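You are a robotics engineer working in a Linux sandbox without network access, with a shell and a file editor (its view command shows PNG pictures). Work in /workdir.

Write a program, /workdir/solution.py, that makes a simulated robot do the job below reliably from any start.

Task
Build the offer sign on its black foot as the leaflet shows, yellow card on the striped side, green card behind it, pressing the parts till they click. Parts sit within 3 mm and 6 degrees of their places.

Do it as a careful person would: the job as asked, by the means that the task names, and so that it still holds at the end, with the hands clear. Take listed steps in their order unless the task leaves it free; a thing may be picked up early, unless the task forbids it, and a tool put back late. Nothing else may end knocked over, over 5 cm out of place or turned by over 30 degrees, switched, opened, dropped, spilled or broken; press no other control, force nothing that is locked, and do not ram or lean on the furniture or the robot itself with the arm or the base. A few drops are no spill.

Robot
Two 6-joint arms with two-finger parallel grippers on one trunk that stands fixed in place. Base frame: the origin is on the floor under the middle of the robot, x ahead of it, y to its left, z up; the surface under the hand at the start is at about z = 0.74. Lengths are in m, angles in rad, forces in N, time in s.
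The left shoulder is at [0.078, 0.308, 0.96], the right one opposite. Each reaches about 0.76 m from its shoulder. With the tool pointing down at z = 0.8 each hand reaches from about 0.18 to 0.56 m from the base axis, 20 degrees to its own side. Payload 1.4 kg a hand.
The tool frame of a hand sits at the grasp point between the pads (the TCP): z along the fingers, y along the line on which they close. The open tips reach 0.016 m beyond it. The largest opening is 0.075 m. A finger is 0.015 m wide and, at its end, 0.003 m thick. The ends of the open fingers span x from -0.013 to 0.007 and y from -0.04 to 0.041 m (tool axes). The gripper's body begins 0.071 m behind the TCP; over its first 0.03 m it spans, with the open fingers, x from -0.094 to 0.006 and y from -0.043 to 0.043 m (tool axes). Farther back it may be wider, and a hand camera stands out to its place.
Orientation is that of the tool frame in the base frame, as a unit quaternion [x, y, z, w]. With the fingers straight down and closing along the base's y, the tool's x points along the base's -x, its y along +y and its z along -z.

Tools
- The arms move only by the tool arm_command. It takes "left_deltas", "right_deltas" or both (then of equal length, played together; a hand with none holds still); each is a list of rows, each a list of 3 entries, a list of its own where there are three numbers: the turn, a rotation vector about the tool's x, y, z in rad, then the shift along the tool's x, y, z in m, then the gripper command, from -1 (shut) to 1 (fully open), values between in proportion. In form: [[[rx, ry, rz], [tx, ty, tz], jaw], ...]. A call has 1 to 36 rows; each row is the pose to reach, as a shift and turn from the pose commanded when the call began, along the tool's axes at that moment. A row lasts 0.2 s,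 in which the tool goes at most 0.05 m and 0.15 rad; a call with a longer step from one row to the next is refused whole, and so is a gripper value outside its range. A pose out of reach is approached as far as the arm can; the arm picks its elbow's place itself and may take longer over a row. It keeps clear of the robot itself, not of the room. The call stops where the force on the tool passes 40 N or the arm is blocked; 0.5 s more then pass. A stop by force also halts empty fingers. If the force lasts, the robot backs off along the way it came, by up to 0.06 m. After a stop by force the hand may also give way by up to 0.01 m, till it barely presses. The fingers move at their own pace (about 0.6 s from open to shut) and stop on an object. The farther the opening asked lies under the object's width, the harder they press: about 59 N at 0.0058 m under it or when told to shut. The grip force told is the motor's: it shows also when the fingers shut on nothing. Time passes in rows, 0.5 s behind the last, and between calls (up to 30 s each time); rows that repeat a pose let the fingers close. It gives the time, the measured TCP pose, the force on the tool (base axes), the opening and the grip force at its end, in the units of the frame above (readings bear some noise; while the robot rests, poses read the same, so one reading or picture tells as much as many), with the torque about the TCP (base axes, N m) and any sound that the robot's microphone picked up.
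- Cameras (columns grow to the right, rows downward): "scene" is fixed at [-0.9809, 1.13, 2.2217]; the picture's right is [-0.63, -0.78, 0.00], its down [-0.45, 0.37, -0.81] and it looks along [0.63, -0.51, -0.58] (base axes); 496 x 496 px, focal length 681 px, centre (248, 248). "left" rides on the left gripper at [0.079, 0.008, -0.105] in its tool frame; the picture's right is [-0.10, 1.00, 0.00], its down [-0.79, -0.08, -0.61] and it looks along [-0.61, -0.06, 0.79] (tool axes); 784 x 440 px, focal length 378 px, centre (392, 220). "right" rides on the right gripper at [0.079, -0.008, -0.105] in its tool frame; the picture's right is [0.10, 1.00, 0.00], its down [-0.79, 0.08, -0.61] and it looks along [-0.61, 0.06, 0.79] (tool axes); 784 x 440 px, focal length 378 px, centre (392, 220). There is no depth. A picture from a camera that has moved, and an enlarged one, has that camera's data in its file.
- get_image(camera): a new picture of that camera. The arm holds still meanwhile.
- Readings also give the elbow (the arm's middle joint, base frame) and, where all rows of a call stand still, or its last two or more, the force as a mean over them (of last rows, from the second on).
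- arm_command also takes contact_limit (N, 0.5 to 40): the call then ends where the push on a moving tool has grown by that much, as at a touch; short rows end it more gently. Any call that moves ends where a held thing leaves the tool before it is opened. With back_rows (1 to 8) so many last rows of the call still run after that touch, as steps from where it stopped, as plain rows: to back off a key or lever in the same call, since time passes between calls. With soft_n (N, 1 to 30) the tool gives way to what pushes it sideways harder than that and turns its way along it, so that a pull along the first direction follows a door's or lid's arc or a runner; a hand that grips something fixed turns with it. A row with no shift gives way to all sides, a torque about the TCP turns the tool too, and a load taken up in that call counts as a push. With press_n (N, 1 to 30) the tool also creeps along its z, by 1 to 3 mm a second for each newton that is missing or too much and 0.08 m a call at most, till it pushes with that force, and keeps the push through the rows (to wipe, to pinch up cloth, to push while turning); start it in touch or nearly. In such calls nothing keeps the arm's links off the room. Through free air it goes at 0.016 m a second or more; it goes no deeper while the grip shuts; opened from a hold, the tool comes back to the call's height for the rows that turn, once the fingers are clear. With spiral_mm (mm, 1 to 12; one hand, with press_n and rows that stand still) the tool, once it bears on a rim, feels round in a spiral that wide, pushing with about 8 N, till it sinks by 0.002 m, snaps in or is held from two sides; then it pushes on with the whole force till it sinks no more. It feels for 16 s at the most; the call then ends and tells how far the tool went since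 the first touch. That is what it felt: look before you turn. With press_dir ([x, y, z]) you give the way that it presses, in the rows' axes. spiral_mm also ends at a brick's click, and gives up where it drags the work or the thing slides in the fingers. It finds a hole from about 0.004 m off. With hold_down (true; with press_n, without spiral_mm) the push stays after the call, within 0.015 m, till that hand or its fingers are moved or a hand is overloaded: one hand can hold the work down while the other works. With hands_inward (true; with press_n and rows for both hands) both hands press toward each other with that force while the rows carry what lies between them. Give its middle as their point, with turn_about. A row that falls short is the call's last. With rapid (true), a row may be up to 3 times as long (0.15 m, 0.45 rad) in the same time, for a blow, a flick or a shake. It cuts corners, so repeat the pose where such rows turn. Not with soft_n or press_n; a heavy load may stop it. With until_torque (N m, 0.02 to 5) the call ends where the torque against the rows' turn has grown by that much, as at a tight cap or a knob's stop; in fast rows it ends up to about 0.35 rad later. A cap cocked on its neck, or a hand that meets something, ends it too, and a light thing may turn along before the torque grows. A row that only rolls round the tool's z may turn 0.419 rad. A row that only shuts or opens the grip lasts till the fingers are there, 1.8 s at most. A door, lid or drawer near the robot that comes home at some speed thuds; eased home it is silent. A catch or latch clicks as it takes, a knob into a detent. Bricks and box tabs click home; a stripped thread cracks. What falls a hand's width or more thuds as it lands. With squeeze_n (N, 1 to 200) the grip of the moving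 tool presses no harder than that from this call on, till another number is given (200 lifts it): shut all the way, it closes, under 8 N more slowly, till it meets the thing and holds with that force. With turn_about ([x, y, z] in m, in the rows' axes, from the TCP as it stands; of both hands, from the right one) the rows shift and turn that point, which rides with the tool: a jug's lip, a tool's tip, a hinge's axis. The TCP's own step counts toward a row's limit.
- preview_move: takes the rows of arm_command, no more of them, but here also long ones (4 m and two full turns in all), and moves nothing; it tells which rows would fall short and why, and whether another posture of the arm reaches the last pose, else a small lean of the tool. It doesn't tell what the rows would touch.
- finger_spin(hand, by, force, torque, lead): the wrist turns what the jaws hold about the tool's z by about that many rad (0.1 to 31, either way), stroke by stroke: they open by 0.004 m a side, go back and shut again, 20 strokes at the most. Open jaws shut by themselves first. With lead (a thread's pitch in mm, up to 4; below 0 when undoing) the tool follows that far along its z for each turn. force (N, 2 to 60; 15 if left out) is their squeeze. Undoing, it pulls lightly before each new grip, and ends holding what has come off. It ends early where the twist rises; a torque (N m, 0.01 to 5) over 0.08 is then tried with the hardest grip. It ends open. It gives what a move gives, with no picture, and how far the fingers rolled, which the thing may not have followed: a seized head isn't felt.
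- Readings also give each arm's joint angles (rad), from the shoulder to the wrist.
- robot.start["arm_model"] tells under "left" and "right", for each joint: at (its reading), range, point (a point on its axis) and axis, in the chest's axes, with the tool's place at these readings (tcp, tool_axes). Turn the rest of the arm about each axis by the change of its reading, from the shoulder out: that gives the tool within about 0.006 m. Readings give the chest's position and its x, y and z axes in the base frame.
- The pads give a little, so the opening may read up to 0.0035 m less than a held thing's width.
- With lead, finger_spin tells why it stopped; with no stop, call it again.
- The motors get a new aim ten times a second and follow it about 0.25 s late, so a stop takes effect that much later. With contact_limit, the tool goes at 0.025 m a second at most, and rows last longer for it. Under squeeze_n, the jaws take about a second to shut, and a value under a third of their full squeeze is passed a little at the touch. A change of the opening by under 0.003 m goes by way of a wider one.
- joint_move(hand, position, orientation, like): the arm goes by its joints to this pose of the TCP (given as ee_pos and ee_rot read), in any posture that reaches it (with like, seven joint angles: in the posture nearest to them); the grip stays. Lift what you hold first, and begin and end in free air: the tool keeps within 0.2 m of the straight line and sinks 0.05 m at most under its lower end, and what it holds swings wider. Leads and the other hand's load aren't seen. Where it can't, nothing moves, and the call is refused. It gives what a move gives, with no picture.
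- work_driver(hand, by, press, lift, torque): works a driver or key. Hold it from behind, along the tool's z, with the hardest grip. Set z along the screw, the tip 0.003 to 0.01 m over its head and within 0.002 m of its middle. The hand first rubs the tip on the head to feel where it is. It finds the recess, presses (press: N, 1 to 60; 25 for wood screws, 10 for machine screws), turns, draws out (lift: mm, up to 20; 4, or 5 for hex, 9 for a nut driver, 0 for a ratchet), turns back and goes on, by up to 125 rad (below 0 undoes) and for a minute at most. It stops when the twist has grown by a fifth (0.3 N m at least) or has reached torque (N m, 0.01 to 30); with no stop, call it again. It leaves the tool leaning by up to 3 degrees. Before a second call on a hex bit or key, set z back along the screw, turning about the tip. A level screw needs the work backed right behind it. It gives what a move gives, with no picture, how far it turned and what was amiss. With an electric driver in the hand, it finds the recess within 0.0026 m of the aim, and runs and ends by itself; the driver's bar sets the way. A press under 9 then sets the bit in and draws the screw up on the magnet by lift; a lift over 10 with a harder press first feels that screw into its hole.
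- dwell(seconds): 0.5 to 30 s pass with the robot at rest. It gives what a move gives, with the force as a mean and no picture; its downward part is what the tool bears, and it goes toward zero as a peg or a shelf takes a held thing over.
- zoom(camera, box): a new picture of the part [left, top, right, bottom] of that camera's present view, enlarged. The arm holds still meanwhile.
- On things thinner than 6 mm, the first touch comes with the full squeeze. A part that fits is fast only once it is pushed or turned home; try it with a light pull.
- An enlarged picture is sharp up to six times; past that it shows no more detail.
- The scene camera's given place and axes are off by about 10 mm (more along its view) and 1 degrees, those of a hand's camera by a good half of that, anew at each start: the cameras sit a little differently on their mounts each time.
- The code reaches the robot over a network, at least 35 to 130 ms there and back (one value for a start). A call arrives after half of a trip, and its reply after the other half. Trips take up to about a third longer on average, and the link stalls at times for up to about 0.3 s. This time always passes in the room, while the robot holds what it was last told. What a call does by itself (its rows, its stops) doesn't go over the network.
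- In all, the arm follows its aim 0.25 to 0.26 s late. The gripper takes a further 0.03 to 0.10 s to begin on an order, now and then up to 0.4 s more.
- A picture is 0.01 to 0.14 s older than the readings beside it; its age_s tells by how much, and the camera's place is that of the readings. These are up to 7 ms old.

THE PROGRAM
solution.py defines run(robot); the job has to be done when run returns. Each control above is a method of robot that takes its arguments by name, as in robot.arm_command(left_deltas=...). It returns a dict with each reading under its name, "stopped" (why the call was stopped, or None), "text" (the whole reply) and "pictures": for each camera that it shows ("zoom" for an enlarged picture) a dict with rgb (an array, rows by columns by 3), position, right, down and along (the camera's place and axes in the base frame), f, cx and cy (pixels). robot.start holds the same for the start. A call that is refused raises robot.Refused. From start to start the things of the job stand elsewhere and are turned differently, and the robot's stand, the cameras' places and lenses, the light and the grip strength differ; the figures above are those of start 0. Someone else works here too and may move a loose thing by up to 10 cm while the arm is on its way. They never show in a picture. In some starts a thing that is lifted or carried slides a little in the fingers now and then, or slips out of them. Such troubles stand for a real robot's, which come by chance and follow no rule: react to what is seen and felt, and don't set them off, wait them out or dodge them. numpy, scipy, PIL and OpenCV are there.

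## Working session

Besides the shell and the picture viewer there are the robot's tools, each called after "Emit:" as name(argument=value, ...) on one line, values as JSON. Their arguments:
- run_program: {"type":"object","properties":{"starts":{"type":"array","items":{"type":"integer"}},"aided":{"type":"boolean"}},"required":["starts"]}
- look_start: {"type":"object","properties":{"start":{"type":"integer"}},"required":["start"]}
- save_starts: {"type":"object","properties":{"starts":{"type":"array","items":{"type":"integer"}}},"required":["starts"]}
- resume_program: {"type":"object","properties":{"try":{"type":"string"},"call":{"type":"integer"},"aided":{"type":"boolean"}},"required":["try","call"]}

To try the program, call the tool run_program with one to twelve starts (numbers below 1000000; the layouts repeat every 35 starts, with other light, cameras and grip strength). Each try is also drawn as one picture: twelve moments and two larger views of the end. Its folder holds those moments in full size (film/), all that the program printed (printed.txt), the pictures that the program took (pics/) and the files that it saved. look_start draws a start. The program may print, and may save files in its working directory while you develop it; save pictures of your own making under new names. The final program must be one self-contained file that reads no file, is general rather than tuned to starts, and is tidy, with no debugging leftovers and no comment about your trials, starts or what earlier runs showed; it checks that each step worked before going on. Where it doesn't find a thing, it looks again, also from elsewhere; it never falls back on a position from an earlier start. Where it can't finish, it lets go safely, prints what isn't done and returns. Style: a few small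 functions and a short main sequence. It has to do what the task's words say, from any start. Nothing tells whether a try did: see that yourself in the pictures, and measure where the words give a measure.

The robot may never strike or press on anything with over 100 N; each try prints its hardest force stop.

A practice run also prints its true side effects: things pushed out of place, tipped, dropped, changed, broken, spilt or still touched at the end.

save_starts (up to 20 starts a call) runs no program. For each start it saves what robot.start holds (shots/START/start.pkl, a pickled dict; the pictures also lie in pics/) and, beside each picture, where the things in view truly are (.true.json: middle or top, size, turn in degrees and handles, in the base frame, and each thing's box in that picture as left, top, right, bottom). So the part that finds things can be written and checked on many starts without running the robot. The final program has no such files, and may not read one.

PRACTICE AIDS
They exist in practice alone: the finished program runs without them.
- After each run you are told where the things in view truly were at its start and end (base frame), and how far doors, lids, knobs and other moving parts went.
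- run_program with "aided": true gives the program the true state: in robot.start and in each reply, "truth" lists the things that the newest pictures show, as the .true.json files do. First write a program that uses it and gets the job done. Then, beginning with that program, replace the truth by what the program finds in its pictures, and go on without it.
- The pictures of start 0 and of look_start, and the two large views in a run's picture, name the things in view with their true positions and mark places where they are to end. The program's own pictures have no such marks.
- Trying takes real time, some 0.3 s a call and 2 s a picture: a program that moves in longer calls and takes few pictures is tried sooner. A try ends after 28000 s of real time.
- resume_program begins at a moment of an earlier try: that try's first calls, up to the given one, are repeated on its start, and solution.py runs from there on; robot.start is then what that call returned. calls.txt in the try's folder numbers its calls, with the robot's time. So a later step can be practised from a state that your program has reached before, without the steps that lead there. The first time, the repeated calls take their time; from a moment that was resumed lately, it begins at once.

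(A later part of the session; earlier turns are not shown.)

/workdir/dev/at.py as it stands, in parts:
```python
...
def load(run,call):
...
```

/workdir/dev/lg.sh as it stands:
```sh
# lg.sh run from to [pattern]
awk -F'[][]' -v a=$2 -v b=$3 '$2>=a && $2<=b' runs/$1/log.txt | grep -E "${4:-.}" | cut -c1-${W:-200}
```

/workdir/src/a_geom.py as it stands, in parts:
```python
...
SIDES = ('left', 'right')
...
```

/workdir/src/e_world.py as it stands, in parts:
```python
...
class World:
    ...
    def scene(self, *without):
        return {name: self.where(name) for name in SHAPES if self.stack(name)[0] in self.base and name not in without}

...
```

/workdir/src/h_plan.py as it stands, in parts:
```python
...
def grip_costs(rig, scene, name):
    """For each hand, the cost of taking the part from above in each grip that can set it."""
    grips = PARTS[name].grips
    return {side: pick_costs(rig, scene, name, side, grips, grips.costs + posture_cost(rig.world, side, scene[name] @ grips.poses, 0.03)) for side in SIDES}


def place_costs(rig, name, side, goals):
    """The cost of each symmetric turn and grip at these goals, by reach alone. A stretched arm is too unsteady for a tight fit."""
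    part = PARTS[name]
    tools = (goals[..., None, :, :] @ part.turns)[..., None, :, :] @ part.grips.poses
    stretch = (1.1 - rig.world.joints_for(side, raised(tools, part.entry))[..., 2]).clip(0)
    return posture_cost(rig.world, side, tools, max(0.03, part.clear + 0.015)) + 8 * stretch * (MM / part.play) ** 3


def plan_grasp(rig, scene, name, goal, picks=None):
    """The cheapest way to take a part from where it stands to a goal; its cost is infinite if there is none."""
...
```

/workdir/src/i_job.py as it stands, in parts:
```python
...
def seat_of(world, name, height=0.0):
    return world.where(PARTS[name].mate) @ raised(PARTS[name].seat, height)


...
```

```bash
cd /workdir; W=170 sh dev/lg.sh 060_start253 100 300 'STEP|TROUBLE|NOTE|SET|off|sink|gripped|shifted' | head -90
```

```text
[104]   off stem [-0.19  0.18 -0.07  0.33  0.11 -0.12] [0.21 0.35 0.22 0.32 0.21 0.58]
[104] SET stem 1
[104] STEP arrow 4.8 left [0.   0.   0.02] 20
[115] gripped arrow 0.0249
[123]   off arrow [-1.49 -0.09 85.99 -0.17  0.27 -0.2 ] [0.28 0.31 0.24 0.37 0.29 0.49]
[131]   off arrow [-2.08 -0.62 60.32  0.02  0.36  0.17] [0.21 0.21 0.21 0.31 0.24 0.41]
[135]   off arrow [ 1.17  0.79 58.16  0.07 -0.2  -0.3 ] [0.2  0.19 0.2  0.28 0.21 0.38]
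[138]   off arrow [-0.02  0.63 61.55  0.09 -0.23  0.02] [0.19 0.18 0.19 0.26 0.19 0.36]
[139]   sink 51.0 [-0.32  1.23 57.57  0.23 -0.15  0.14] [ 2.1 -2.8  4.5] [ 0.08  0.23 -0.24  0.1   0.    0.06]
[142]   off arrow [-0.1  -0.41 57.9   0.01 -0.08  0.13] [0.19 0.17 0.2  0.25 0.23 0.35]
[145]   off arrow [-0.54  0.44 60.89  0.23  0.03  0.01] [0.18 0.17 0.19 0.23 0.2  0.33]
[150]   off arrow [ 0.17  0.7  59.38  0.02  0.05 -0.09] [0.18 0.16 0.19 0.22 0.18 0.32]
[153]   off arrow [-0.6  -0.2  59.64 -0.04 -0.03  0.07] [0.17 0.15 0.18 0.21 0.17 0.31]
[154]   sink 51.0 [-0.87  0.59 57.31  0.32  0.14  0.04] [-0.1  0.1  4.4] [ 0.16  0.37  0.02 -0.09  0.04 -0.02]
[155]   sink 67.0 [ 0.52 -1.78 61.14 -0.55 -0.33  0.14] [-0.7  0.1  1. ] [ 0.16  0.37  0.02 -0.09  0.04 -0.02]
[158]   off arrow [ 0.18 -1.88 61.31 -0.55 -0.47  0.22] [0.28 0.18 0.26 0.28 0.3  0.32]
[165]   shifted foot
[165]   off arrow [-0.99  1.22 61.65  0.04  0.25 -0.38] [0.29 0.2  0.27 0.26 0.25 0.33]
[168]   off arrow [ 0.24 -0.62 58.58 -0.06  0.17  0.14] [0.25 0.17 0.25 0.24 0.22 0.29]
[169]   sink 51.0 [ 0.16  0.14 56.91  0.23  0.26  0.01] [ 0.3 -0.7  3.4] [-0.04 -0.11  0.38 -0.27  0.07  0.19]
[172]   off arrow [-0.45 -0.77 60.74  0.19  0.24  0.25] [0.25 0.17 0.24 0.23 0.25 0.28]
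[175]   off arrow [ 0.33  0.4  60.95  0.17 -0.14  0.05] [0.24 0.16 0.23 0.21 0.22 0.27]
[176]   sink 51.0 [ 0.25  1.8  57.29  0.45  0.06 -0.01] [0.6 0.4 3.2] [-0.17  0.18  0.01 -0.06 -0.02  0.1 ]
[183]   off arrow [ 0.58 -1.72 57.57 -0.33  0.03  0.12] [0.24 0.15 0.24 0.21 0.25 0.27]
[189]   off arrow [-1.39 -0.38 59.92  0.09 -0.    0.07] [0.23 0.15 0.23 0.2  0.22 0.26]
[192]   off arrow [ 0.45  0.95 59.87  0.2  -0.1  -0.18] [0.22 0.15 0.22 0.19 0.2  0.25]
[196]   off arrow [-0.93  0.4  62.24  0.03 -0.02  0.14] [0.22 0.14 0.22 0.18 0.19 0.25]
[197]   sink 51.0 [-0.53  1.21 57.21  0.29 -0.06  0.05] [ 0.7 -1.3  3.6] [ 0.2   0.33 -0.41  0.33 -0.01  0.01]
[198]   sink 67.0 [ 0.17 -0.41 63.11 -0.27 -0.31  0.05] [-0.7 -0.2  0.2] [ 0.2   0.33 -0.41  0.33 -0.01  0.01]
[201]   off arrow [-0.26 -1.03 62.92 -0.4  -0.08  0.01] [0.22 0.18 0.23 0.27 0.28 0.29]
[208]   off arrow [-0.24 -0.45 61.23 -0.   -0.02 -0.03] [0.19 0.16 0.21 0.24 0.22 0.27]
[211]   off arrow [ 0.32 -0.95 58.8   0.11 -0.05  0.12] [0.18 0.15 0.2  0.22 0.19 0.25]
[212]   sink 51.0 [ 0.34 -0.31 56.92  0.39  0.01  0.12] [ 0.5 -0.8  3. ] [-0.07 -0.16  0.67 -0.53 -0.1   0.01]
[216]   off arrow [ 0.22  1.03 61.29  0.21  0.05 -0.28] [0.19 0.15 0.21 0.22 0.23 0.25]
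[220]   off arrow [-0.84  0.34 59.49 -0.07  0.02  0.04] [0.18 0.15 0.2  0.2  0.2  0.25]
[223]   off arrow [-0.95  0.71 61.3  -0.1  -0.04  0.13] [0.17 0.14 0.19 0.19 0.18 0.23]
[226]   off arrow [ 0.32 -0.12 56.86 -0.11 -0.09 -0.24] [0.16 0.13 0.19 0.18 0.17 0.23]
[229]   off arrow [-0.41  1.46 58.95  0.1   0.01 -0.23] [0.16 0.14 0.19 0.18 0.16 0.23]
[234]   off arrow [ 0.36 -0.27 57.71 -0.17  0.01  0.12] [0.16 0.13 0.19 0.17 0.15 0.23]
[237]   off arrow [-0.25  0.74 60.85 -0.14  0.05 -0.05] [0.16 0.13 0.19 0.16 0.15 0.22]
[238]   sink 51.0 [-0.55  1.63 57.13  0.51  0.32 -0.12] [0.  0.1 3.7] [ 0.    0.24 -0.18  0.02  0.01  0.04]
[242]   off arrow [-0.58 -0.93 59.53 -0.28  0.06  0.13] [0.17 0.13 0.2  0.17 0.22 0.23]
[243]   sink 51.0 [-1.01  0.37 57.    0.15  0.22  0.33] [ 0.8 -0.1  3.6] [ 0.04  0.13 -0.04  0.01  0.    0.11]
[244]   sink 67.0 [-0.19 -0.77 63.4  -0.37 -0.09  0.04] [-0.4  0.4 -0.5] [ 0.04  0.13 -0.04  0.01  0.    0.11]
[247]   off arrow [-0.36 -1.29 63.6  -0.34 -0.27  0.1 ] [0.27 0.17 0.24 0.26 0.28 0.25]
[252]   off arrow [ 0.9  -0.43 59.45 -0.16  0.06  0.05] [0.24 0.15 0.22 0.23 0.22 0.23]
[255]   off arrow [ 0.63  0.55 59.48  0.21  0.16  0.02] [0.22 0.15 0.21 0.21 0.19 0.22]
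[256]   sink 51.0 [ 0.77  0.55 57.16  0.22  0.15 -0.05] [ 0.9 -0.8  3.6] [-0.09 -0.09  0.22 -0.24 -0.05  0.08]
[262]   off arrow [-0.88 -0.26 60.03 -0.1  -0.07  0.01] [0.23 0.14 0.22 0.21 0.23 0.22]
[263]   sink 51.0 [-0.79  0.64 57.08  0.03 -0.11 -0.05] [-0.2  0.3  3.4] [ 0.19  0.39 -0.3   0.22 -0.15 -0.12]
[267]   off arrow [-0.07 -1.04 57.67 -0.29 -0.12 -0.17] [0.23 0.14 0.22 0.2  0.24 0.22]
[270]   off arrow [ 0.27 -1.35 58.26 -0.16 -0.14 -0.07] [0.21 0.13 0.21 0.19 0.2  0.21]
[271]   sink 51.0 [ 0.2  -1.15 57.33  0.12  0.05 -0.18] [-0.2  0.2  2.2] [ 0.05 -0.16  0.42 -0.17 -0.11 -0.03]
[272]   sink 67.0 [ 1.17 -1.8  63.78 -0.34 -0.33 -0.16] [-0.2  0.2 -0.3] [ 0.05 -0.16  0.42 -0.17 -0.11 -0.03]
[275]   off arrow [ 0.82 -2.06 63.55 -0.39 -0.06 -0.15] [0.2  0.17 0.22 0.27 0.28 0.26]
[280]   off arrow [ 0.18  1.09 60.52  0.08 -0.17  0.03] [0.18 0.16 0.21 0.24 0.21 0.24]
[281]   sink 51.0 [-0.07  2.3  57.04  0.14  0.27 -0.09] [-0.6  1.2  2.5] [-0.3   0.53 -0.35  0.18  0.01  0.31]
[281] TROUBLE arrow the arrow would not go in
[296]   off arrow [ 4.02  3.34 84.89  0.09 -0.02 -0.43] [0.25 0.25 0.23 0.33 0.27 0.28]
```

```bash
cd /workdir; cat src/c_parts.py; cat src/e_world.py
```

```text
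# ---------------------------------------------------------------- the parts, the robot and the room

def frame_solids():
    solids = [block(0, 16.3, 11.8, 9.1), block(16.3, 23.8, 59.6, 9)]
    for s in (-1, 1):
        solids += [block(23.8, 98.3, 3.15, 9, s * 56.45), [circle(z, r, s * 56.3) for z, r in ((98.3, 2.3), (103, 2.3), (105.4, 1.5))]]
        solids += [[ring(z, 2.8, (9 - y) / 2, s * 50.5, k * (9 + y) / 2) for z, y in ((23.8, 5.4), (93.4, 5.4), (97.4, 7.8))] for k in (-1, 1)]
        solids += [[ring(z, 2.8, y, s * 50.5) for z, y in ((23.8, 2.3), (93.4, 2.3), (97.4, 1.2))]]
    return solids


def star_solids():
    rim = [(r * np.sin(k * 15 * DEG), 36 + r * np.cos(k * 15 * DEG)) for k, r in enumerate([27, 21] * 12)]
    return [block(0, 13.5, 12, 8)] + [plate([(0, 36), rim[k - 1], rim[k], rim[k + 1]], 2) for k in range(0, 24, 2)]


def finger_solids(s, off=0.0):
    rings = ((16, 6.1, -3.7, 0.4, 3.1), (13, 6.2, -7.5, 0.1, 3.7), (-11.5, 6.5, -29.5, 1.1, 7.9), (-40, 6.9, -49.6, 1.7, 19.5),
             (-54, 7, -62, 1.7, 25), (-54.5, 7, -94, 1.7, 25), (-71, 7, -94, 1.7, 25))
    rings = [[(x, s * (off + y), z) for x, y in ((back, inner), (front, inner), (front, outer), (back, outer))] for z, front, back, inner, outer in rings]
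    return list(zip(rings, rings[1:]))


CARD_BAND = 52.4
CARD = [block(0, 73, 52.2, 1)], [[(-s * 52.2, s, CARD_BAND), (s * 52.2, s, CARD_BAND), (s * 52.2, s, CARD_BAND - 0.6)] for s in (-1, 1)]
SHAPES = {
    'foot': Shape([block(0, 12, 60, 40), block(12, 34, 15, 15)], [loop(ring(34, 8.35, 8.35))[::-1], loop(ring(12.3, 40, 4, 0, -32.1))],
                  tint=(-1, -1, -1), bevels=[3, 0.4]),
    'stem': Shape([[ring(0, 7.6, 7.6), ring(2.4, 8, 8), ring(75, 8, 8)], [ring(75, 5.5, 5.5), ring(85.7, 5.5, 5.5), ring(88, 4.4, 4.4)]], bevels=[0.4] * 2),
    'arrow': Shape([block(0, 22, 13, 13), plate([(13, 0), (45, 0), (65.8, 10.8), (65.8, 11.2), (45, 22), (13, 22)], 2)],
                   [loop(ring(22, 8.56, 8.56))[::-1]], tint=(1, -1, 0), bevels=[0.4] * 2),
    'frame': Shape(frame_solids(), tint=(-1, -1, -1), bevels=[0.4] * 2 + [0.5, 0, 0.3, 0.3, 0.3] * 2, smooth=(3, 8)),
    'green card': Shape(*CARD, tint=(-1, 1, 0), bevels=[0.1], light=(1, 0, 1)),
    'yellow card': Shape(*CARD, tint=(-1, 2, -1), bevels=[0.1], light=(1, 0, 1)),
    'rail': Shape([block(0, 11.5, 62.7, 9), [ring(11.5, 3.5, 3.5), ring(18, 3.5, 3.5), ring(20.3, 2.75, 2.75)]],
                  [loop(circle(11.5, 2.87, x))[::-1] for x in (-56.3, 56.3)], tint=(0, 0, 1), bevels=[0.3] * 2, inner=[1]),
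    'star': Shape(star_solids(), tint=(1, 0, -1), bevels=[0.4] + [0.2] * 12),
    'block': Shape([block(0, 23.5, 65.2, 80.2)], bevels=[0.3]),
    'fingers': Shape(finger_solids(-1, 37.5) + finger_solids(1, 37.5), tint=(-1, -1, -1), smooth=range(12),
                     trusted=lambda points, along: (points[:, 2] > -36) & ((abs(along[:, 2]) > 0.2) | (points[:, 2] > 15.5))),
}
STRIPE = Shape([block(12, 12.3, 40, 4, 0, -32.1)])
FINGERS = {s: Shape(finger_solids(s)) for s in (-1, 1)}
PALM = Shape([block(-108, -59, 51, 45, -44), block(-200, -108, 30, 30, -44)], step=1)
CAMERA = Shape([block(-140, -99, 21, 25, 93), block(-129, -115, 45, 14, 30)], step=1)
LINKS = {2: Shape([block(-30, 285, 45, 42, -15)], step=2), 3: Shape([block(-50, 35, 36, 36), block(-104, -28, 34, 31, 59)], step=1.5)}
TRUNK = Shape([block(792, 858, 164, 450), block(858, 1500, 45, 45, -35)] + [block(858, 1000, 52, 52, 60, y) for y in (-300, 300)], step=4)
TABLE_TOP = Shape([block(640, 740, 800, 1200, 600)], step=200)
LEAFLET = Shape([[ring(740, 100, 600, 100), ring(1010, 100, 600, 180)]], step=200)


class Grips:
    """Tool poses in a part's frame, from (point in mm, closing axis, width in mm, cost), at these tilts about the closing axis."""

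    def __init__(self, places, tilts, short=0):
        axes = {'x': (0, 0, np.pi / 2), 'y': (0, 0, 0), 'z': (np.pi / 2, 0, 0), 'x+y': (0, 0, -np.pi / 4), 'x-y': (0, 0, np.pi / 4)}
        rows = [(drawn_back(pose(np.array(point) * MM, axes[axis]) @ pointing((0, 0, 0), flip, tilt * DEG), short * MM), width * MM, cost)
                for point, axis, width, cost in places for flip in (0, np.pi) for tilt in tilts]
        self.poses, self.widths, self.costs = (np.array(column) for column in zip(*rows))

    def __add__(self, other):
        both = copy.copy(self)
        vars(both).update({key: np.concatenate([column, vars(other)[key]]) for key, column in vars(self).items()})
        return both


class Part:
    """How a part is held and where it goes; lengths in mm, in the part's own frame.

    grips: for setting it; pinches: for picking it up however it lies; mate, seat: the part that takes it, and where;
    turns: its symmetry; entry: how far over the seat it begins to fit tightly; clear: how far over it it is free;
    span: how far from its middle it fits; play: how exactly it is aimed; short: how far over the seat it is let go.
    """

    def __init__(self, grips, pinches, mate=None, seat=(0, 0, 0), turns=1, entry=0, clear=0, span=8, play=0.8, short=0, snaps=True):
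        self.grips, self.pinches = Grips(grips, range(-30, 76, 5)), Grips(pinches or grips, range(0, 360, 10), 8)
        self.mate, self.seat, self.snaps = mate, pose(np.array(seat) * MM), snaps
        self.turns = np.array([yawed(k * 2 * np.pi / turns) for k in range(turns)])
        self.entry, self.clear, self.span, self.play, self.short = np.array([entry, max(entry, clear), span, play, short]) * MM


def mirrored(*places):
    return [((s * x, y, z), *rest) for (x, y, z), *rest in places for s in (-1, 1)]


CARD_GRIPS = [((0, 0, 78), 'y', 2, 0)] + mirrored(((20, 0, 78), 'y', 2, 1))
CARD_PINCHES = [((0, 0, 7), 'y', 2, 0)] + mirrored(*[((45, 0, z), 'y', 2, z / 60) for z in (8, 36, 65)], *[((x, 0, 36.5), 'z', 73, 5) for x in (14, 38)])
CARD_RIM = np.array([(s * x, 0, s * z) for x, z in ((0, 36.5), (24, 36.5), (-24, 36.5), (52, 0), (52, 22), (52, -22)) for s in (-1, 1)]) * MM
PARTS = {
    'foot': Part([((0, 0, 32), axis, 30, 0) for axis in 'xy'], None),
    'stem': Part([((0, 0, 56), axis, 16, 0) for axis in 'xy'], [((0, 0, z), axis, 16, z / 20) for z in (12, 24, 66) for axis in 'xy'],
                 'foot', (0, 0, 16), turns=4, entry=18),
    'arrow': Part([((0, 0, 20), 'y', 26, 0), ((0, 0, 26), 'y', 26, 3), ((28, 0, 20), 'y', 4, 4), ((0, 0, 20), 'x+y', 36, 5), ((0, 0, 20), 'x-y', 36, 5)],
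                  [((37, 0, 11), 'z', 22, 0), ((44, 0, 11), 'y', 4, 0), ((0, 0, 11), 'y', 26, 3)],
                  'stem', (0, 0, 18), entry=57, clear=70, play=0.45, snaps=False),
    'frame': Part([((0, 0, 29), 'y', 18, 0)] + mirrored(((6, 0, 29), 'y', 18, 0.8), ((54, 0, 88), 'y', 18, 7), ((53.6, 0, 80), 'x', 12, 6)),
                  [((0, 0, 8), 'x', 23.6, 1)] + mirrored(((53.6, 0, 45), 'x', 12, 0), ((53.6, 0, 80), 'x', 12, 1), ((54, 0, 45), 'y', 18, 0), ((33, 0, 20), 'z', 7.5, 1)),
                  'stem', (0, 0, 75), turns=2, entry=13, span=5.5),
    'green card': Part(CARD_GRIPS, CARD_PINCHES, 'frame', (0, 3.85, 23.8), turns=2, entry=74, clear=82, span=30, snaps=False),
    'yellow card': Part(CARD_GRIPS, CARD_PINCHES, 'frame', (0, -3.85, 23.8), turns=2, entry=74, clear=82, span=30, short=13, snaps=False),
    'rail': Part([((0, 0, 18.2), 'y', 18, 0)] + mirrored(((42, 0, 19), 'y', 18, 9)), mirrored(((42, 0, 5.75), 'y', 18, 0), ((42, 0, 5.75), 'z', 11.5, 0)),
                 'frame', (0, 0, 98.3), turns=2, entry=7.2, span=40),
    'star': Part([((0, 0, 20), 'y', 16, 0), ((0, 0, 38), 'y', 4, 4), ((0, 0, 52), 'y', 4, 6), ((0, 0, 40), 'x', 54, 8)],
                 [((0, 0, 6), 'x', 24, 0), ((0, 0, 6), 'y', 16, 1), ((0, 0, 36), 'x', 54, 2), ((0, 0, 52), 'y', 4, 1)],
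                 'rail', (0, 0, 11.5), turns=2, entry=8.8, span=3.5),
}
STEPS = list(PARTS)[1:]
CARDS, SQUAT = ('green card', 'yellow card'), ('arrow', 'rail')
REVERSIBLE = {'stem': 0.088, 'rail': 0.0115}
ON_BLOCK = {'green card': ((0, -0.0585, 0.006), spread(1, 0.7, 0.5, 2.5, 0.5, 1)), 'yellow card': ((0, -0.0135, 0.006), spread(1, 0.7, 0.5, 2.5, 0.5, 1)),
            'frame': ((0, 0.05, 0.0235), spread(0.7, 0.7, 0.5, 0.7, 0.7, 2))}


# ---------------------------------------------------------------- what is known

PLAY = np.array([0.06, 0.05, 0.06, 0.12, 0.15, 0.22]) * DEG
BACKLASH = 0.13 * DEG
SAG = np.array([0, 0.04, 0.07, 0.55, 0.45, 0]) * DEG
ARM_DOUBT = np.r_[np.array([0.8, 0.8, 0.9, 3, 2.5, 3]) * DEG, PLAY, np.array([0.01, 0.05, 0.15, 0.25, 0.3, 0.01]) * DEG, 0.009, 0.006, 0.003]


class World:
    """A Kalman filter over each arm's errors (joint offsets, play, sag, stand) and the poses of things.

    Each thing rests on a base: the table (None), a hand or another thing.
    """

    def __init__(self):
        sizes = {side: len(ARM_DOUBT) for side in SIDES} | {name: 6 for name in [side + ' camera' for side in SIDES] + list(SHAPES)}
        self.slot = {name: slice(end - size, end) for (name, size), end in zip(sizes.items(), np.cumsum(list(sizes.values())))}
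        self.cov = np.diag(np.r_[ARM_DOUBT, ARM_DOUBT, np.zeros(6 * len(sizes) - 12)] ** 2)
        self.error = {side: np.r_[np.zeros(12), SAG, np.zeros(3)] for side in SIDES}
        self.joints, self.swing, self.width, self.base, self.local = {}, {}, {}, {}, {}

    def read(self, side, q, width):
        self.joints[side], self.width[side] = q, width
        self.drag(side, q[0], BACKLASH)

    def drag(self, side, angle, slack):
        """The arm swings after its first motor only once the slack between them is used up."""
        self.swing[side] = np.clip(self.swing.get(side, angle), angle - slack, angle + slack)

    def stir(self, side, path):
        """A move along this path of joint angles shakes up the joints' play; back at the same place it is much as it was."""
        kept = 0.7 * np.exp(-abs(np.array(path) - self.joints[side]).max(0) / 0.03)
        play = np.arange(6) + 6 + self.slot[side].start
        self.cov[play] *= kept[:, None]
        self.cov[:, play] *= kept
        self.cov[play, play] += (1 - kept ** 2) * PLAY ** 2
        self.error[side][6:12] *= np.exp(-abs(path[-1] - self.joints[side]).max() / 0.08)
        for q in path:
            self.drag(side, q[0], BACKLASH + 0.5 * DEG)

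    def true_links(self, side, q):
        offset, play, sag, stand = np.split(self.error[side], [6, 12, 18])
        lag = np.r_[self.swing[side] - self.joints[side][0], np.zeros(5)]
        return pose(stand) @ links(side, q + lag + offset + play + sag * gravity_torques(links(side, q)))

    def joints_for(self, side, T):
        """The joint readings at which the tool truly is at T; for many poses at once, only roughly."""
        offset, play, sag, stand = np.split(self.error[side], [6, 12, 18])
        q = solve_arm(side, pose(-stand) @ T) - offset - play
        q[..., 0] += np.clip(self.joints[side][0] - self.swing[side] + 2 * (q[..., 0] - self.swing[side]), -BACKLASH, BACKLASH)
        if q.ndim > 1:
            return q - sag * (0, 8, 5, 0.8, 0, 0)
        return q - sag * gravity_torques(links(side, q - sag * gravity_torques(links(side, q))))

    def where(self, name):
        if name in SIDES:
            return self.true_links(name, self.joints[name])[-1]
        return np.eye(4) if name is None else self.where(self.base[name]) @ self.local[name]

    def slope(self, name):
        """How the thing moves, as a twist in the base frame, with each number of the state."""
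        if name is None:
            return np.zeros((6, len(self.cov)))
        slope = self.slope(self.base.get(name))
        if name in SIDES:
            frames = self.true_links(name, self.joints[name])
            twists = joint_twists(frames)
            slope[:, self.slot[name]] = np.c_[twists, twists, twists * gravity_torques(frames), np.eye(6, 3)]
        else:
            slope[:, self.slot[name]] = adjoint(self.where(name))
        return slope

    def between(self, viewer, name):
        """The thing's pose in the viewer's frame, its covariance and its slope, both in the thing's own frame."""
        T = self.where(name)
        slope = adjoint(inv(T)) @ (self.slope(name) - self.slope(viewer))
        return inv(self.where(viewer)) @ T, slope @ self.cov @ slope.T + np.diag((0.3 * FIT_FLOOR) ** 2), slope

    def put(self, name, base, local, doubt):
        self.base[name], self.local[name] = base, local
        self.cov[self.slot[name]] = self.cov[:, self.slot[name]] = 0
        self.loosen(name, doubt)

    def loosen(self, name, doubt):
        """Adds doubt along the base's axes: about the grasp point in a hand, else about the thing's own origin."""
        local = self.local[name]
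        A = adjoint(inv(local) if self.base[name] in SIDES else inv(local) @ pose(local[:3, 3])) * doubt
        self.cov[self.slot[name], self.slot[name]] += A @ A.T

    def forget(self, name):
        self.base.pop(name, None)

    def learn(self, camera, name, fit):
        """Takes in a fit of the thing in that camera's picture."""
        _, doubt, slope = self.between(camera, name)
        gain = self.cov @ slope.T @ np.linalg.inv(doubt)
        for _ in range(3):
            step = gain @ to_twist(inv(self.where(name)) @ self.where(camera) @ fit.T)
            for side in SIDES:
                self.error[side] += step[self.slot[side]]
            for thing in self.base:
                self.local[thing] = self.local[thing] @ from_twist(step[self.slot[thing]])
        self.cov -= gain @ (doubt - fit.doubt) @ gain.T
        self.cov = (self.cov + self.cov.T) / 2

    def stack(self, name):
        """The thing and all that it rests on, the lowest first."""
        return self.stack(self.base.get(name)) + [name] if name in SHAPES else []

    def carrier(self, name):
        """The hand that holds the thing, or None."""
        return self.base.get(self.stack(name)[0]) if name in SHAPES else name

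    def scene(self, *without):
        return {name: self.where(name) for name in SHAPES if self.stack(name)[0] in self.base and name not in without}

    def arm(self, side, q=None, width=None, as_read=False):
        """The placed shapes of an arm, the two fingers and the palm first."""
        frames = (links if as_read else self.true_links)(side, self.joints[side] if q is None else q)
        T, width = frames[-1], self.width[side] if width is None else width
        return ([(FINGERS[s], T @ pose((0, s * width / 2, 0))) for s in FINGERS] + [(PALM, T), (CAMERA, T)]
                + [(shape, frames[k]) for k, shape in LINKS.items()])


def placed(scene):
    return [(SHAPES[name], T) for name, T in scene.items()]
```

```bash
cd /workdir; W=170 sh dev/lg.sh 060_start253 281 345 'STEP|TROUBLE|NOTE|SET|off|sink|swoop|gripped|shifted' | head -60;  W=170 sh dev/lg.sh 060_start253 120 132 | head -60
```

```text
[281]   sink 51.0 [-0.07  2.3  57.04  0.14  0.27 -0.09] [-0.6  1.2  2.5] [-0.3   0.53 -0.35  0.18  0.01  0.31]
[281] TROUBLE arrow the arrow would not go in
[296]   off arrow [ 4.02  3.34 84.89  0.09 -0.02 -0.43] [0.25 0.25 0.23 0.33 0.27 0.28]
[300]     swoop 59.5 [-0.62  0.49 63.17  0.19  0.09 -0.07] [0.3 0.  0.8] [0. 0. 0. 0. 0. 0.]
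[301]     swoop 59.5 [-0.05 -0.45 59.59  0.08 -0.    0.05] [1.1 0.  0. ] [-0.03  0.15  0.23 -0.23  0.01  0.07]
[303]   off arrow [-0.01 -0.44 59.62  0.09  0.05  0.04] [0.2  0.19 0.2  0.28 0.21 0.25]
[304]   sink 51.0 [-0.26 -0.3  51.58  0.21  0.14  0.04] [ 0.   0.8 -0.6] [-0.03  0.15  0.23 -0.23  0.01  0.07]
[305]   sink 41.7 [-0.23 -0.37 42.35  0.2   0.13  0.04] [-0.3 -0.2  0. ] [-0.03  0.15  0.23 -0.23  0.01  0.07]
[306]   sink 33.3 [ 0.71  0.26 33.33  0.18  0.14 -0.07] [-2.7  3.2  0.1] [-0.03  0.15  0.23 -0.23  0.01  0.07]
[307]   sink 25.0 [ 0.04  0.91 26.69  0.19  0.12 -0.21] [-0.7  0.1  0. ] [-0.03  0.15  0.23 -0.23  0.01  0.07]
[308]   sink 16.7 [-0.02  0.9  17.57  0.19  0.12 -0.13] [0.8 0.1 0.8] [-0.03  0.15  0.23 -0.23  0.01  0.07]
[309]   sink 8.3 [ 0.34  0.12  9.45  0.18  0.12 -0.14] [0.6 0.5 0.9] [-0.03  0.15  0.23 -0.23  0.01  0.07]
[310]   sink 0.0 [ 0.04  0.6   2.13  0.2   0.14 -0.03] [ 0.6 -0.5  0.5] [-0.03  0.15  0.23 -0.23  0.01  0.07]
[317]   off arrow [-0.47 -0.12 -0.05  0.09  0.05  1.35] [0.16 0.19 0.2  0.38 0.28 0.3 ]
[317] SET arrow 1
[317] STEP frame 4.5 left [0.006 0.    0.029] 25
[327] gripped frame 0.0174
[334]   off frame [ 1.67 -0.86 25.28 -0.53 -0.08 -0.21] [0.25 0.29 0.26 0.2  0.2  0.25]
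[336]     swoop 15.5 [ 0.93 -0.48 14.92 -0.12  0.14 -0.26] [ 0.2 -0.9 -0.2] [0. 0. 0. 0. 0. 0.]
[337]     swoop 15.5 [ 0.06  0.35 15.91  0.04  0.13 -0.06] [-0.7 -0.4  0.3] [ 0.09  0.11 -0.27  0.17 -0.09  0.1 ]
[339]   off frame [-0.35  0.03 16.36  0.03  0.19  0.03] [0.22 0.26 0.23 0.17 0.16 0.24]
[340]   sink 7.0 [ 0.64 -0.47  7.   -0.01 -0.14  0.05] [-2.9  3.2 -0.9] [ 0.09  0.11 -0.27  0.17 -0.09  0.1 ]
[341]   sink 0.0 [ 0.43 -0.3   3.51  0.12 -0.05  0.05] [-0.8  0.6  0.4] [ 0.09  0.11 -0.27  0.17 -0.09  0.1 ]
[120] TEXT None ['stops so far: 1']
[120]   path right 0.0005 1 True
[120]   path right 0.0005 1 True
[121] TEXT None ['stops so far: 1']
[123]     fit l f587 foot q0.69 sh0.37 n210 su4 e1.14
[123]     fit r f1007 foot q0.78 sh0.19 n110 su2 e2.11
[123]     fit l f587 stem q0.77 sh0.50 n106 su0 e1.14
[123]     fit r f1007 stem q0.73 sh0.78 n190 su1 e2.11
[123]     fit l f587 arrow q0.74 sh0.93 n297 su0 e1.14
[123]     fit r f1007 arrow q0.70 sh0.79 n185 su1 e2.11
[123]   off arrow [-1.49 -0.09 85.99 -0.17  0.27 -0.2 ] [0.28 0.31 0.24 0.37 0.29 0.49]
[124] TEXT None ['stops so far: 1']
[124]     settle [0.44 0.49 0.44] 0.13
[125] TEXT None ['stops so far: 1']
[125]     swoop 59.5 [-0.51  1.43 62.85  0.19  0.24 -0.04] [-0.7 -1.5  0.7] [0. 0. 0. 0. 0. 0.]
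[126] TEXT None ['stops so far: 1']
[126]     swoop 59.5 [ 0.83 -0.66 59.37 -0.06  0.04 -0.17] [ 0.3 -1.   0.4] [ 0.14  0.07  0.33 -0.23 -0.08 -0.01]
[127] TEXT None ['stops so far: 1']
[127]     swoop 59.5 [ 0.02 -0.8  58.06  0.02  0.05  0.2 ] [ 0.5 -0.3 -0.2] [ 0.24  0.2   0.08 -0.11 -0.11  0.06]
[128] TEXT None ['stops so far: 1']
[128]     swoop 59.5 [-0.78  0.05 60.25  0.04  0.16  0.19] [ 0.3 -0.2  0.4] [ 0.19  0.28 -0.27  0.15 -0.15 -0.05]
[129] TEXT None ['stops so far: 1']
[129]     swoop 59.5 [-0.48 -0.07 60.45  0.13  0.14  0.11] [-0.1 -0.4 -0.7] [ 0.14  0.3  -0.2   0.11 -0.23 -0.14]
[131]     fit l f587 foot q0.74 sh0.48 n285 su3 e1.22
[131]     fit r f1239 foot q0.75 sh0.20 n142 su7 e2.12
[131]     fit l f587 stem q0.74 sh0.34 n80 su0 e1.22
[131]     fit r f1239 stem q0.73 sh0.55 n164 su2 e2.12
[131]     fit l f587 arrow q0.70 sh0.93 n297 su0 e1.22
[131]     fit r f1239 arrow q0.73 sh0.79 n231 su3 e2.12
[131]   off arrow [-2.08 -0.62 60.32  0.02  0.36  0.17] [0.21 0.21 0.21 0.31 0.24 0.41]
[132] TEXT None ['stops so far: 1']
[132]     swoop 59.5 [ 1.97 -0.65 58.73 -0.19 -0.58 -0.19] [ 0.  -0.5  1.4] [-0.07  0.38 -0.25  0.18 -0.42 -0.13]
```

```bash
cd /workdir; cat dev/pics.py; cat dev/sum.py; python3 dev/pics.py 060_start253 130-131; ls -la dev/v.png
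```

```text
"""pics.py run call...: the pictures taken at these calls"""
from PIL import Image
import glob,sys,pickle,os
run=sys.argv[1]
start,calls=pickle.load(open(f'/workdir/runs/{run}/calls.pkl','rb'))
files=iter([f for f in sorted(glob.glob(f'/workdir/runs/{run}/pics/*.png'),key=lambda f:int(os.path.basename(f).split('_')[0])) if not os.path.basename(f).startswith('000')])
at={k+1:[next(files) for _ in r['pictures']] for k,(n,a,r) in enumerate(calls)}
f=[]
for a in sys.argv[2:]:
    lo,*hi=map(int,a.split('-'))
    for c in range(lo,(hi or [lo])[0]+1): f+=[(c,x) for x in at[c]]
from PIL import ImageDraw
im=Image.new('RGB',(1568,440*((len(f)+1)//2)))
for k,(c,x) in enumerate(f):
    p=Image.open(x).rotate(180);ImageDraw.Draw(p).text((4,4),f'{c} {os.path.basename(x)}',fill=(255,255,0));im.paste(p,(784*(k%2),440*(k//2)))
im.save('/workdir/dev/v.png');print([c for c,_ in f])
"""sum.py N: short account of the last N runs"""
import sys,glob,re,os
runs=[a for a in sys.argv[1:] if not a.isdigit()] or sorted(glob.glob('/workdir/runs/*'),key=os.path.getmtime)[-int(sys.argv[1]):]
for d in sorted(runs):
    out=[];pecks=0;lines=open(d+'/log.txt').read().split('\n');first=None
    for l in lines:
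        m=re.match(r'\[(\d+)\] +(.*)',l)
        if not m:
            if 'Error' in l or 'Trouble:' in l: out.append('!!'+l[:110])
            continue
        c,t=m[1],m[2]
        if t.startswith('STEP'):
            w=re.match(r'STEP (.*?) ([\d.]+) (\w)\w+ \[(.*)\] (-?\d+)',t);out.append(f'| {w[1][:5]}@{c} {w[2]}{w[3]}{w[5]}');pecks=0;first=None
        elif t.startswith('sink'):
            h=t.split()[1];first=first or h;pecks+=h==first
        elif t.startswith('SET'): out.append(f'x{pecks}')
        elif t.startswith('press') and float(t.split()[1])>5: out.append('P'+t.split()[1])
        elif t.startswith('shifted'): out.append(f'~{t[8:13]}@{c}')
        elif t.startswith(('TROUBLE','NOTE')): out.append(f'\n   <{c} {t[:130]}>')
        elif t.startswith('TEXT') and not re.fullmatch(r"TEXT None \[('heard: snap'|'heard: thud'|'stops so far[^']*'|, )*\]",t): out.append(f'\n   <{c} {t[5:150]}>')
        elif t.startswith('gripped foot'): out.append('footmove')
        elif t.startswith('path') and t.split()[-1]=='False': out.append(f'tree{t.split()[-2]}@{c}')
        elif t.startswith('cpu'): out.append(f'| {c} calls cpu {t[4:]}')
    print(os.path.basename(d),' '.join(out))
[130, 131]
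-rw-r--r-- 1 agent agent 718414 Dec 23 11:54 dev/v.png
```

View /workdir/dev/v.png

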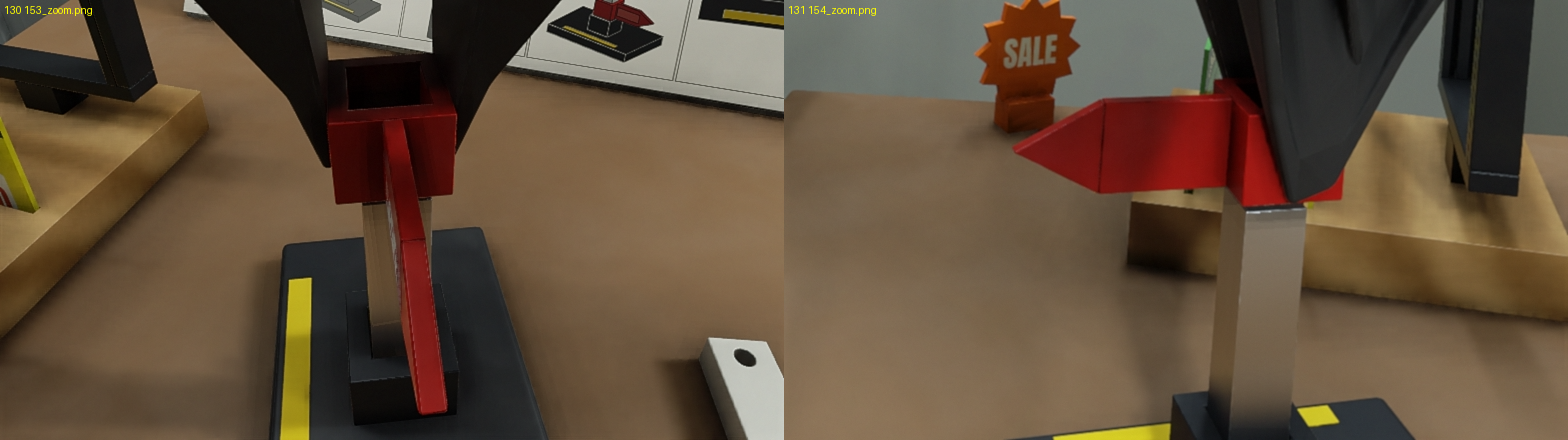

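```bash
cd /workdir; python3 dev/sum.py runs/060_* | cut -c1-330
```

```text
060_start240 | foot@20 3.4r10 footmove | stem@44 1.2r20 x1 | arrow@76 4.6l40 
   <81 TROUBLE arrow the arrow is not where it was> ~arrow@94 | arrow@96 9.4l40 x1 | frame@143 7.4r25 tree3@143 x1 | green@182 3.6r25 x1 | yello@226 6.4l60 x2 | rail@271 3.2r40 tree3@284 x1 | star@302 2.1r25 x1 | 335 calls cpu 95
060_start241 | stem@20 1.4r15 tree2@37 tree2@37 x1 | arrow@54 6.2r-5 tree2@54 tree2@68 tree2@68 x1 | frame@91 7.6r35 tree2@91 x1 | green@131 6.1l55 x1 | yello@175 5.9r35 x1 | rail@211 3.8r10 tree3@211 x1 | star@244 2.7r25 tree3@246 
   <271 None ['heard: snap, pop']> x1 | rail@277 2.1l45 tree2@279 x0 | 296 calls cpu 115
060_start242 | foot@20 3.6r10 footmove | stem@41 1.2r20 x1 | arrow@77 2.8r25 ~foot@117 x1 | frame@117 4.6r25 x1 | green@153 2.6r25 x1 | yello@192 5.3r35 ~yello@198 x1 | rail@232 5.6r0 ~frame@263 x1 | star@263 4.9r-10 ~rail@285 ~rail@296 x1 | 300 calls cpu 88
060_start243 
   <20 NOTE drag 9.0 ('left', [[0.202, 0.107, 0.767], [0.299, 0.081, 0.767]], array([ 0.,  0., -1.]))> | stem@43 1.1r35 x1 | arrow@83 2.9r20 x1 | frame@128 4.5l25 x1 | green@163 1.7r35 x1 | yello@204 32.3l-15 
   <218 NOTE meeting 31.8 [ 0.546 -0.121  1.155]> | yello@221 30.1r-90 
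   <225 TROUBLE yellow card the yellow card is not where it was> 
   <236 NOTE meeting 31.8 [ 0.419 -0.222  1.146]> ~yello@239 | yello@239 30.1r-90 ~yello@242 
   <242 TROUBLE yellow card the yellow card is not where it was> ~yello@244 
   <249 NOTE meeting 32.1 [0.335 0.009 1.105]> | yello@251 30.1r120 
   <266 NOTE meeting 32.2 [ 0.506 -0.06   1.123]> | yello@268 30.1l-180 
   <282 NOTE meeting 6.5 [ 0.306 -0.028  1.072]> | yello@284 1.1r60 x1 | rail@325 1.1r30 tree2@341 tree2@341 x1 | star@357 13.2r45 tree3@357 x1 | 393 calls cpu 172
060_start244 | foot@20 3.9l15 footmove | stem@41 1.1l25 x1 | arrow@76 2.4l25 x1 | frame@113 4.5l25 
   <145 TROUBLE frame the stem is not seen where it should be> | green@156 2.3l30 x1 | yello@198 4.8l40 x1 | rail@238 1.4l25 x1 | star@269 1.8l30 x1 | 309 calls cpu 92
060_start245 | foot@20 3.5r10 
   <25 TROUBLE foot the foot is not where it was> | foot@35 3.3r5 footmove | stem@58 1.0r20 x1 | arrow@91 3.7r15 x1 | frame@142 9.2r40 ~frame@159 x1 | green@183 1.6r30 x1 | yello@222 4.1r45 ~yello@226 x1 | rail@260 1.5r25 tree2@262 tree2@275 x1 | star@292 1.9r30 tree3@294 x1 | 326 calls cpu 119
060_start246 | foot@31 3.4r10 footmove | stem@54 1.1r20 x1 | arrow@87 4.3r5 ~stem@117 x3 | frame@153 8.4l40 ~frame@182 x2 | green@200 1.2r25 x1 | yello@249 4.7r35 x1 | rail@284 1.0r25 x1 | star@313 3.7r15 x1 | 346 calls cpu 88
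060_start247 | foot@22 4.3r15 footmove | stem@43 1.2r25 x1 | arrow@78 2.0r30 x1 | frame@128 8.4l50 x1 | green@165 1.5r30 ~frame@195 x1 | yello@211 4.4r45 tree2@213 x1 | rail@253 1.3r25 x1 | star@284 5.5r35 tree3@286 tree4@298 x1 | 321 calls cpu 89
060_start250 | foot@24 7.1r40 footmove 
   <40 stopped in row 14 (right hand): the arm was blocked; the commanded pose is now the measured one ['stops so far: 1', 'stopped in row 14 (right han> 
   <42 TROUBLE foot the right arm was stopped: stopped in row 14 (right hand): the arm was blocked; the commanded pose is now the measure> ~foot@53 | stem@60 1.5l20 
   <80 stopped in row 15 (left hand): the held thing left the tool; the commanded pose is now the measured one ['stops so far: 1', 'stopped in row 15 (l> 
   <82 TROUBLE stem the left arm was stopped: stopped in row 15 (left hand): the held thing left the tool; the commanded pose is now the > | stem@100 7.7l-80 
   <117 NOTE meeting 4.3 [0.532 0.12  1.073]> | stem@119 0.2r25 tree2@120 x1 | arrow@158 2.5l25 tree2@174 tree2@174 x1 | frame@202 7.3l25 x1 | green@238 3.6l40 tree2@254 tree2@254 tree2@254 tree2@254 x1 | yello@279 5.9l45 tree2@293 tree2@293 x1 | rail@314 1.8r20 tree2@316 ~frame@346 x1 | star@346 13.9l45 x1 | 380 calls cpu 114
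060_start253 | foot@20 3.0r40 
   <25 TROUBLE foot the foot is not where it was> | foot@35 4.7r45 footmove 
   <47 stopped in row 15 (right hand): the arm was blocked; the commanded pose is now the measured one ['stops so far: 1', 'stopped in row 15 (right han> 
   <49 TROUBLE foot the right arm was stopped: stopped in row 15 (right hand): the arm was blocked; the commanded pose is now the measure> tree2@51 ~foot@60 | stem@66 1.3r20 x1 | arrow@104 4.8l20 tree3@155 ~foot@165 tree3@244 
   <281 TROUBLE arrow the arrow would not go in> x13 | frame@317 4.5l25 x1 | green@348 1.5r30 ~frame@396 x1 | yello@396 5.0r55 tree2@398 tree2@413 x1 | rail@434 1.5r20 x1 | star@471 6.5l-15 x1 tree2@504 | 506 calls cpu 147
060_start269 | foot@20 4.1r15 footmove | stem@45 1.2r25 x3 | arrow@101 2.2r25 x1 | frame@154 8.4l45 x1 | green@192 2.9r35 tree2@208 x1 | yello@235 6.5r55 tree2@237 tree2@249 x1 | rail@270 1.7r30 x1 | star@299 2.0r40 tree3@301 
   <330 None ['heard: pop']> x1 | rail@334 1.3r45 x0 | 356 calls cpu 104
060_start271 | stem@20 0.8r25 x1 | arrow@53 9.1r35 x2 | frame@102 9.0r40 x1 | green@137 2.4r35 x1 | yello@181 5.3r50 ~frame@217 x1 | rail@217 2.9r30 x1 | star@250 2.5r30 
   <280 None ['heard: pop']> x1 | rail@285 1.4r45 ~rail@289 x0 | 307 calls cpu 75
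```

```bash
cd /workdir; sed -n 85,125p src/h_plan.py; W=200 sh dev/lg.sh 060_start243 20 43 'foot|NOTE'|grep -v fit; W=200 sh dev/lg.sh 060_start243 204 204
```

```text
    if min(fingers, rest, clearance(arm[:2], rig.room) + 0.5 * MM) < 0.8 * MM:
        return np.inf
    guarded = [world.arm(side, world.joints_for(side, raised(tool, z)), OPEN, as_read=True) for z in (0, 0.04) if drawn_back(tool, 0.1)[0, 3] < 0.33]
    trunk = min([clearance(arm[:3], rig.room[1:2]) for arm in guarded], default=0.03) - 0.005
    return 4 * np.exp(-fingers / 0.003) + 4 * np.exp(-rest / 0.006) + 4 * np.exp(-trunk / 0.005) if trunk > 0 else np.inf


def pick_costs(rig, scene, name, side, grips, costs, ways=(0,)):
    """The costs of these grips where the part lies now, with more for crowded ones and for those that were tried before."""
    for grasp in rig.tried:
        if (grasp.name, grasp.side) == (name, side):
            costs = costs + 1.5 * (np.sum(grips.poses[:, :3, :3] * grasp.grip[:3, :3], (1, 2)) > 2.96)
    for k in np.flatnonzero(costs < 30):
        tool, width = scene[name] @ grips.poses[k], min(OPEN, grips.widths[k] + JAW_ROOM)
        costs[k] += max(crowding_cost(rig, side, drawn_back(tool, way), width, placed(scene)) for way in ways)
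    return np.where(costs < 30, costs, np.inf)


def grip_costs(rig, scene, name):
    """For each hand, the cost of taking the part from above in each grip that can set it."""
    grips = PARTS[name].grips
    return {side: pick_costs(rig, scene, name, side, grips, grips.costs + posture_cost(rig.world, side, scene[name] @ grips.poses, 0.03)) for side in SIDES}


def place_costs(rig, name, side, goals):
    """The cost of each symmetric turn and grip at these goals, by reach alone. A stretched arm is too unsteady for a tight fit."""
    part = PARTS[name]
    tools = (goals[..., None, :, :] @ part.turns)[..., None, :, :] @ part.grips.poses
    stretch = (1.1 - rig.world.joints_for(side, raised(tools, part.entry))[..., 2]).clip(0)
    return posture_cost(rig.world, side, tools, max(0.03, part.clear + 0.015)) + 8 * stretch * (MM / part.play) ** 3


def plan_grasp(rig, scene, name, goal, picks=None):
    """The cheapest way to take a part from where it stands to a goal; its cost is infinite if there is none."""
    part, bodies, best = PARTS[name], placed(scene | {name: goal}), Grasp(np.inf, name)
    for side, costs in (picks or grip_costs(rig, scene, name)).items():
        costs = costs + place_costs(rig, name, side, goal)
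        for turn, k in zip(*np.unravel_index(np.argsort(costs, None), costs.shape)):
            if costs[turn, k] >= best.cost:
                break
            grip, width = part.grips.poses[k], part.grips.widths[k]
[20] NOTE drag 9.0 ('left', [[0.202, 0.107, 0.767], [0.299, 0.081, 0.767]], array([ 0.,  0., -1.]))
[43]   foot stays 34.4
[43]   foot to [0.385 0.045] 165 21.4 38.0
[43]   foot to [0.385 0.03 ] -135 21.6 34.8
[43]   foot to [0.385 0.045] -75 21.7 37.3
[43]   foot to [0.4   0.045] -165 22.1 36.5
[43]   foot to [0.385 0.045] 105 22.3 37.7
[43]   foot to [0.355 0.   ] -120 22.4 35.9
[204]     fit l f1108 frame q0.60 sh0.73 n829 su13 e2.08
[204]     fit r f769 frame q0.59 sh0.40 n502 su1 e1.31
[204]     fit l f1108 frame q0.62 sh0.73 n826 su0 e2.08
[204]     fit r f769 frame q0.60 sh0.38 n490 su1 e1.31
[204]     fit l f1108 green card q0.74 sh0.73 n293 su1 e2.08
[204]     fit r f769 green card q0.45 sh0.44 n249 su2 e1.31
[204]     fit l f1108 green card q0.74 sh0.74 n295 su0 e2.08
[204]     fit r f769 green card q0.49 sh0.46 n259 su4 e1.31
[204]   off green card [ 0.23  0.09  0.7  -0.13  0.01 -0.03] [0.37 0.43 0.35 0.27 0.35 0.59]
[204] SET green card 2
[204]   pinch left 11 25 0.5 32.3
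[204]   pinch left 11 24 0.5 32.6
[204]   pinch left 11 9 0.6 32.6
[204]   pinch left 11 27 0.6 32.4
[204]   pinch left 11 10 0.6 32.3
[204]   pinch left 11 26 0.6 32.5
[204] STEP yellow card 32.3 left [0.    0.    0.078] -15
[204]   path right 0.0005 1 True
```

```bash
cd /workdir; time python3 dev/at.py 060_start243 204 2>&1 | tail -3; cat > /tmp/b.py <<'E'
import sys; sys.path.insert(0,'/workdir/dev')
from at import load
import numpy as np
G,rig=load('060_start243',204)
globals().update({k:v for k,v in G.items() if not k.startswith('__')})
w=rig.world
name='yellow card'
print({k:(T[:3,3].round(3),round(np.degrees(np.arctan2(T[1,0],T[0,0])))) for k,T in w.scene().items()})
seat=seat_of(w,name)
g=plan_grasp(rig,w.scene(),name,seat); print(g.cost,g.side)
picks=grip_costs(rig,w.scene(),name)
for s in SIDES:
    pc=place_costs(rig,name,s,seat)
    print(s,'pick',picks[s].min(),np.argmin(picks[s]),'place',pc.min(),'both',(picks[s]+pc).min())
    print(picks[s].reshape(-1,22).round(0)); print(pc.min(0).reshape(-1,22).round(0))
E
python3 /tmp/b.py
```

```text
{'foot': (array([0.385, 0.056, 0.739]), -120), 'stem': (array([0.385, 0.056, 0.755]), -120), 'arrow': (array([0.385, 0.056, 0.773]), -120), 'frame': (array([0.386, 0.057, 0.83 ]), -120), 'green card': (array([0.389, 0.055, 0.855]), -120), 'yellow card': (array([0.352, 0.216, 0.746]), -91), 'rail': (array([0.278, 0.069, 0.74 ]), 72), 'star': (array([ 0.231, -0.174,  0.741]), 99), 'block': (array([0.366, 0.216, 0.74 ]), -91)}
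inf None
left pick 0.6424846978650363 10 place inf both inf
[[inf inf inf inf inf  4.  2.  1.  1.  1.  1.  1.  1.  1.  2.  2.  3.  4.  5. inf inf inf]
 [ 3.  4.  4.  3.  3.  3.  1.  1.  1.  2.  3.  4. inf inf inf inf inf inf inf inf inf inf]
 [inf inf inf inf  4.  2.  2.  2.  2.  2.  2.  2.  2.  2.  3.  3.  4.  5. inf inf inf inf]
 [ 4.  5.  5.  4.  4.  4.  2.  2.  2.  2.  3.  3.  5.  7. inf inf inf inf inf inf inf inf]
 [inf inf inf inf inf inf inf inf  4.  3.  2.  2.  2.  2.  3.  3.  4.  4.  5.  7. inf inf]
 [ 4.  5.  5.  5.  4.  4.  3.  3.  4.  6. inf inf inf inf inf inf inf inf inf inf inf inf]]
[[inf inf inf inf inf inf inf inf inf inf inf inf inf inf inf inf inf inf inf inf inf inf]
 [inf inf inf inf inf inf inf inf inf inf inf inf inf inf inf inf inf inf inf inf inf inf]
 [inf inf inf inf inf inf inf inf inf inf inf inf inf inf inf inf inf inf inf inf inf inf]
 [inf inf inf inf inf inf inf inf inf inf inf inf inf inf inf inf inf inf inf inf inf inf]
 [inf inf inf inf inf inf inf inf inf inf inf inf inf inf inf inf inf inf inf inf inf inf]
 [inf inf inf inf inf inf inf inf inf inf inf inf inf inf inf inf inf inf inf inf inf inf]]
right pick inf 0 place 0.15866038213788414 both inf
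[[inf inf inf inf inf inf inf inf inf inf inf inf inf inf inf inf inf inf inf inf inf inf]
 [inf inf inf inf inf inf inf inf inf inf inf inf inf inf inf inf inf inf inf inf inf inf]
 [inf inf inf inf inf inf inf inf inf inf inf inf inf inf inf inf inf inf inf inf inf inf]
 [inf inf inf inf inf inf inf inf inf inf inf inf inf inf inf inf inf inf inf inf inf inf]
 [inf inf inf inf inf inf inf inf inf inf inf inf inf inf inf inf inf inf inf inf inf inf]
 [inf inf inf inf inf inf inf inf inf inf inf inf inf inf inf inf inf inf inf inf inf inf]]
[[inf inf inf inf inf inf inf inf inf inf inf  8.  1.  0.  0.  0.  1.  1.  1.  1.  2.  2.]
 [inf inf inf inf inf inf inf inf inf inf inf  8.  1.  0.  0.  0.  1.  1.  1.  1.  2.  2.]
 [inf inf inf inf inf inf inf inf inf inf inf  2.  0.  0.  0.  0.  1.  1.  1.  1.  2.  2.]
 [inf inf inf inf inf inf inf inf inf inf inf inf  5.  0.  0.  0.  1.  1.  1.  1.  2.  2.]
 [inf inf inf inf inf inf inf inf inf inf inf inf  5.  0.  0.  0.  1.  1.  1.  1.  2.  2.]
 [inf inf inf inf inf inf inf inf inf inf inf  2.  0.  0.  0.  0.  1.  1.  1.  1.  2.  2.]]
real	2m17.396s
user	2m17.850s
sys	0m1.630s
```

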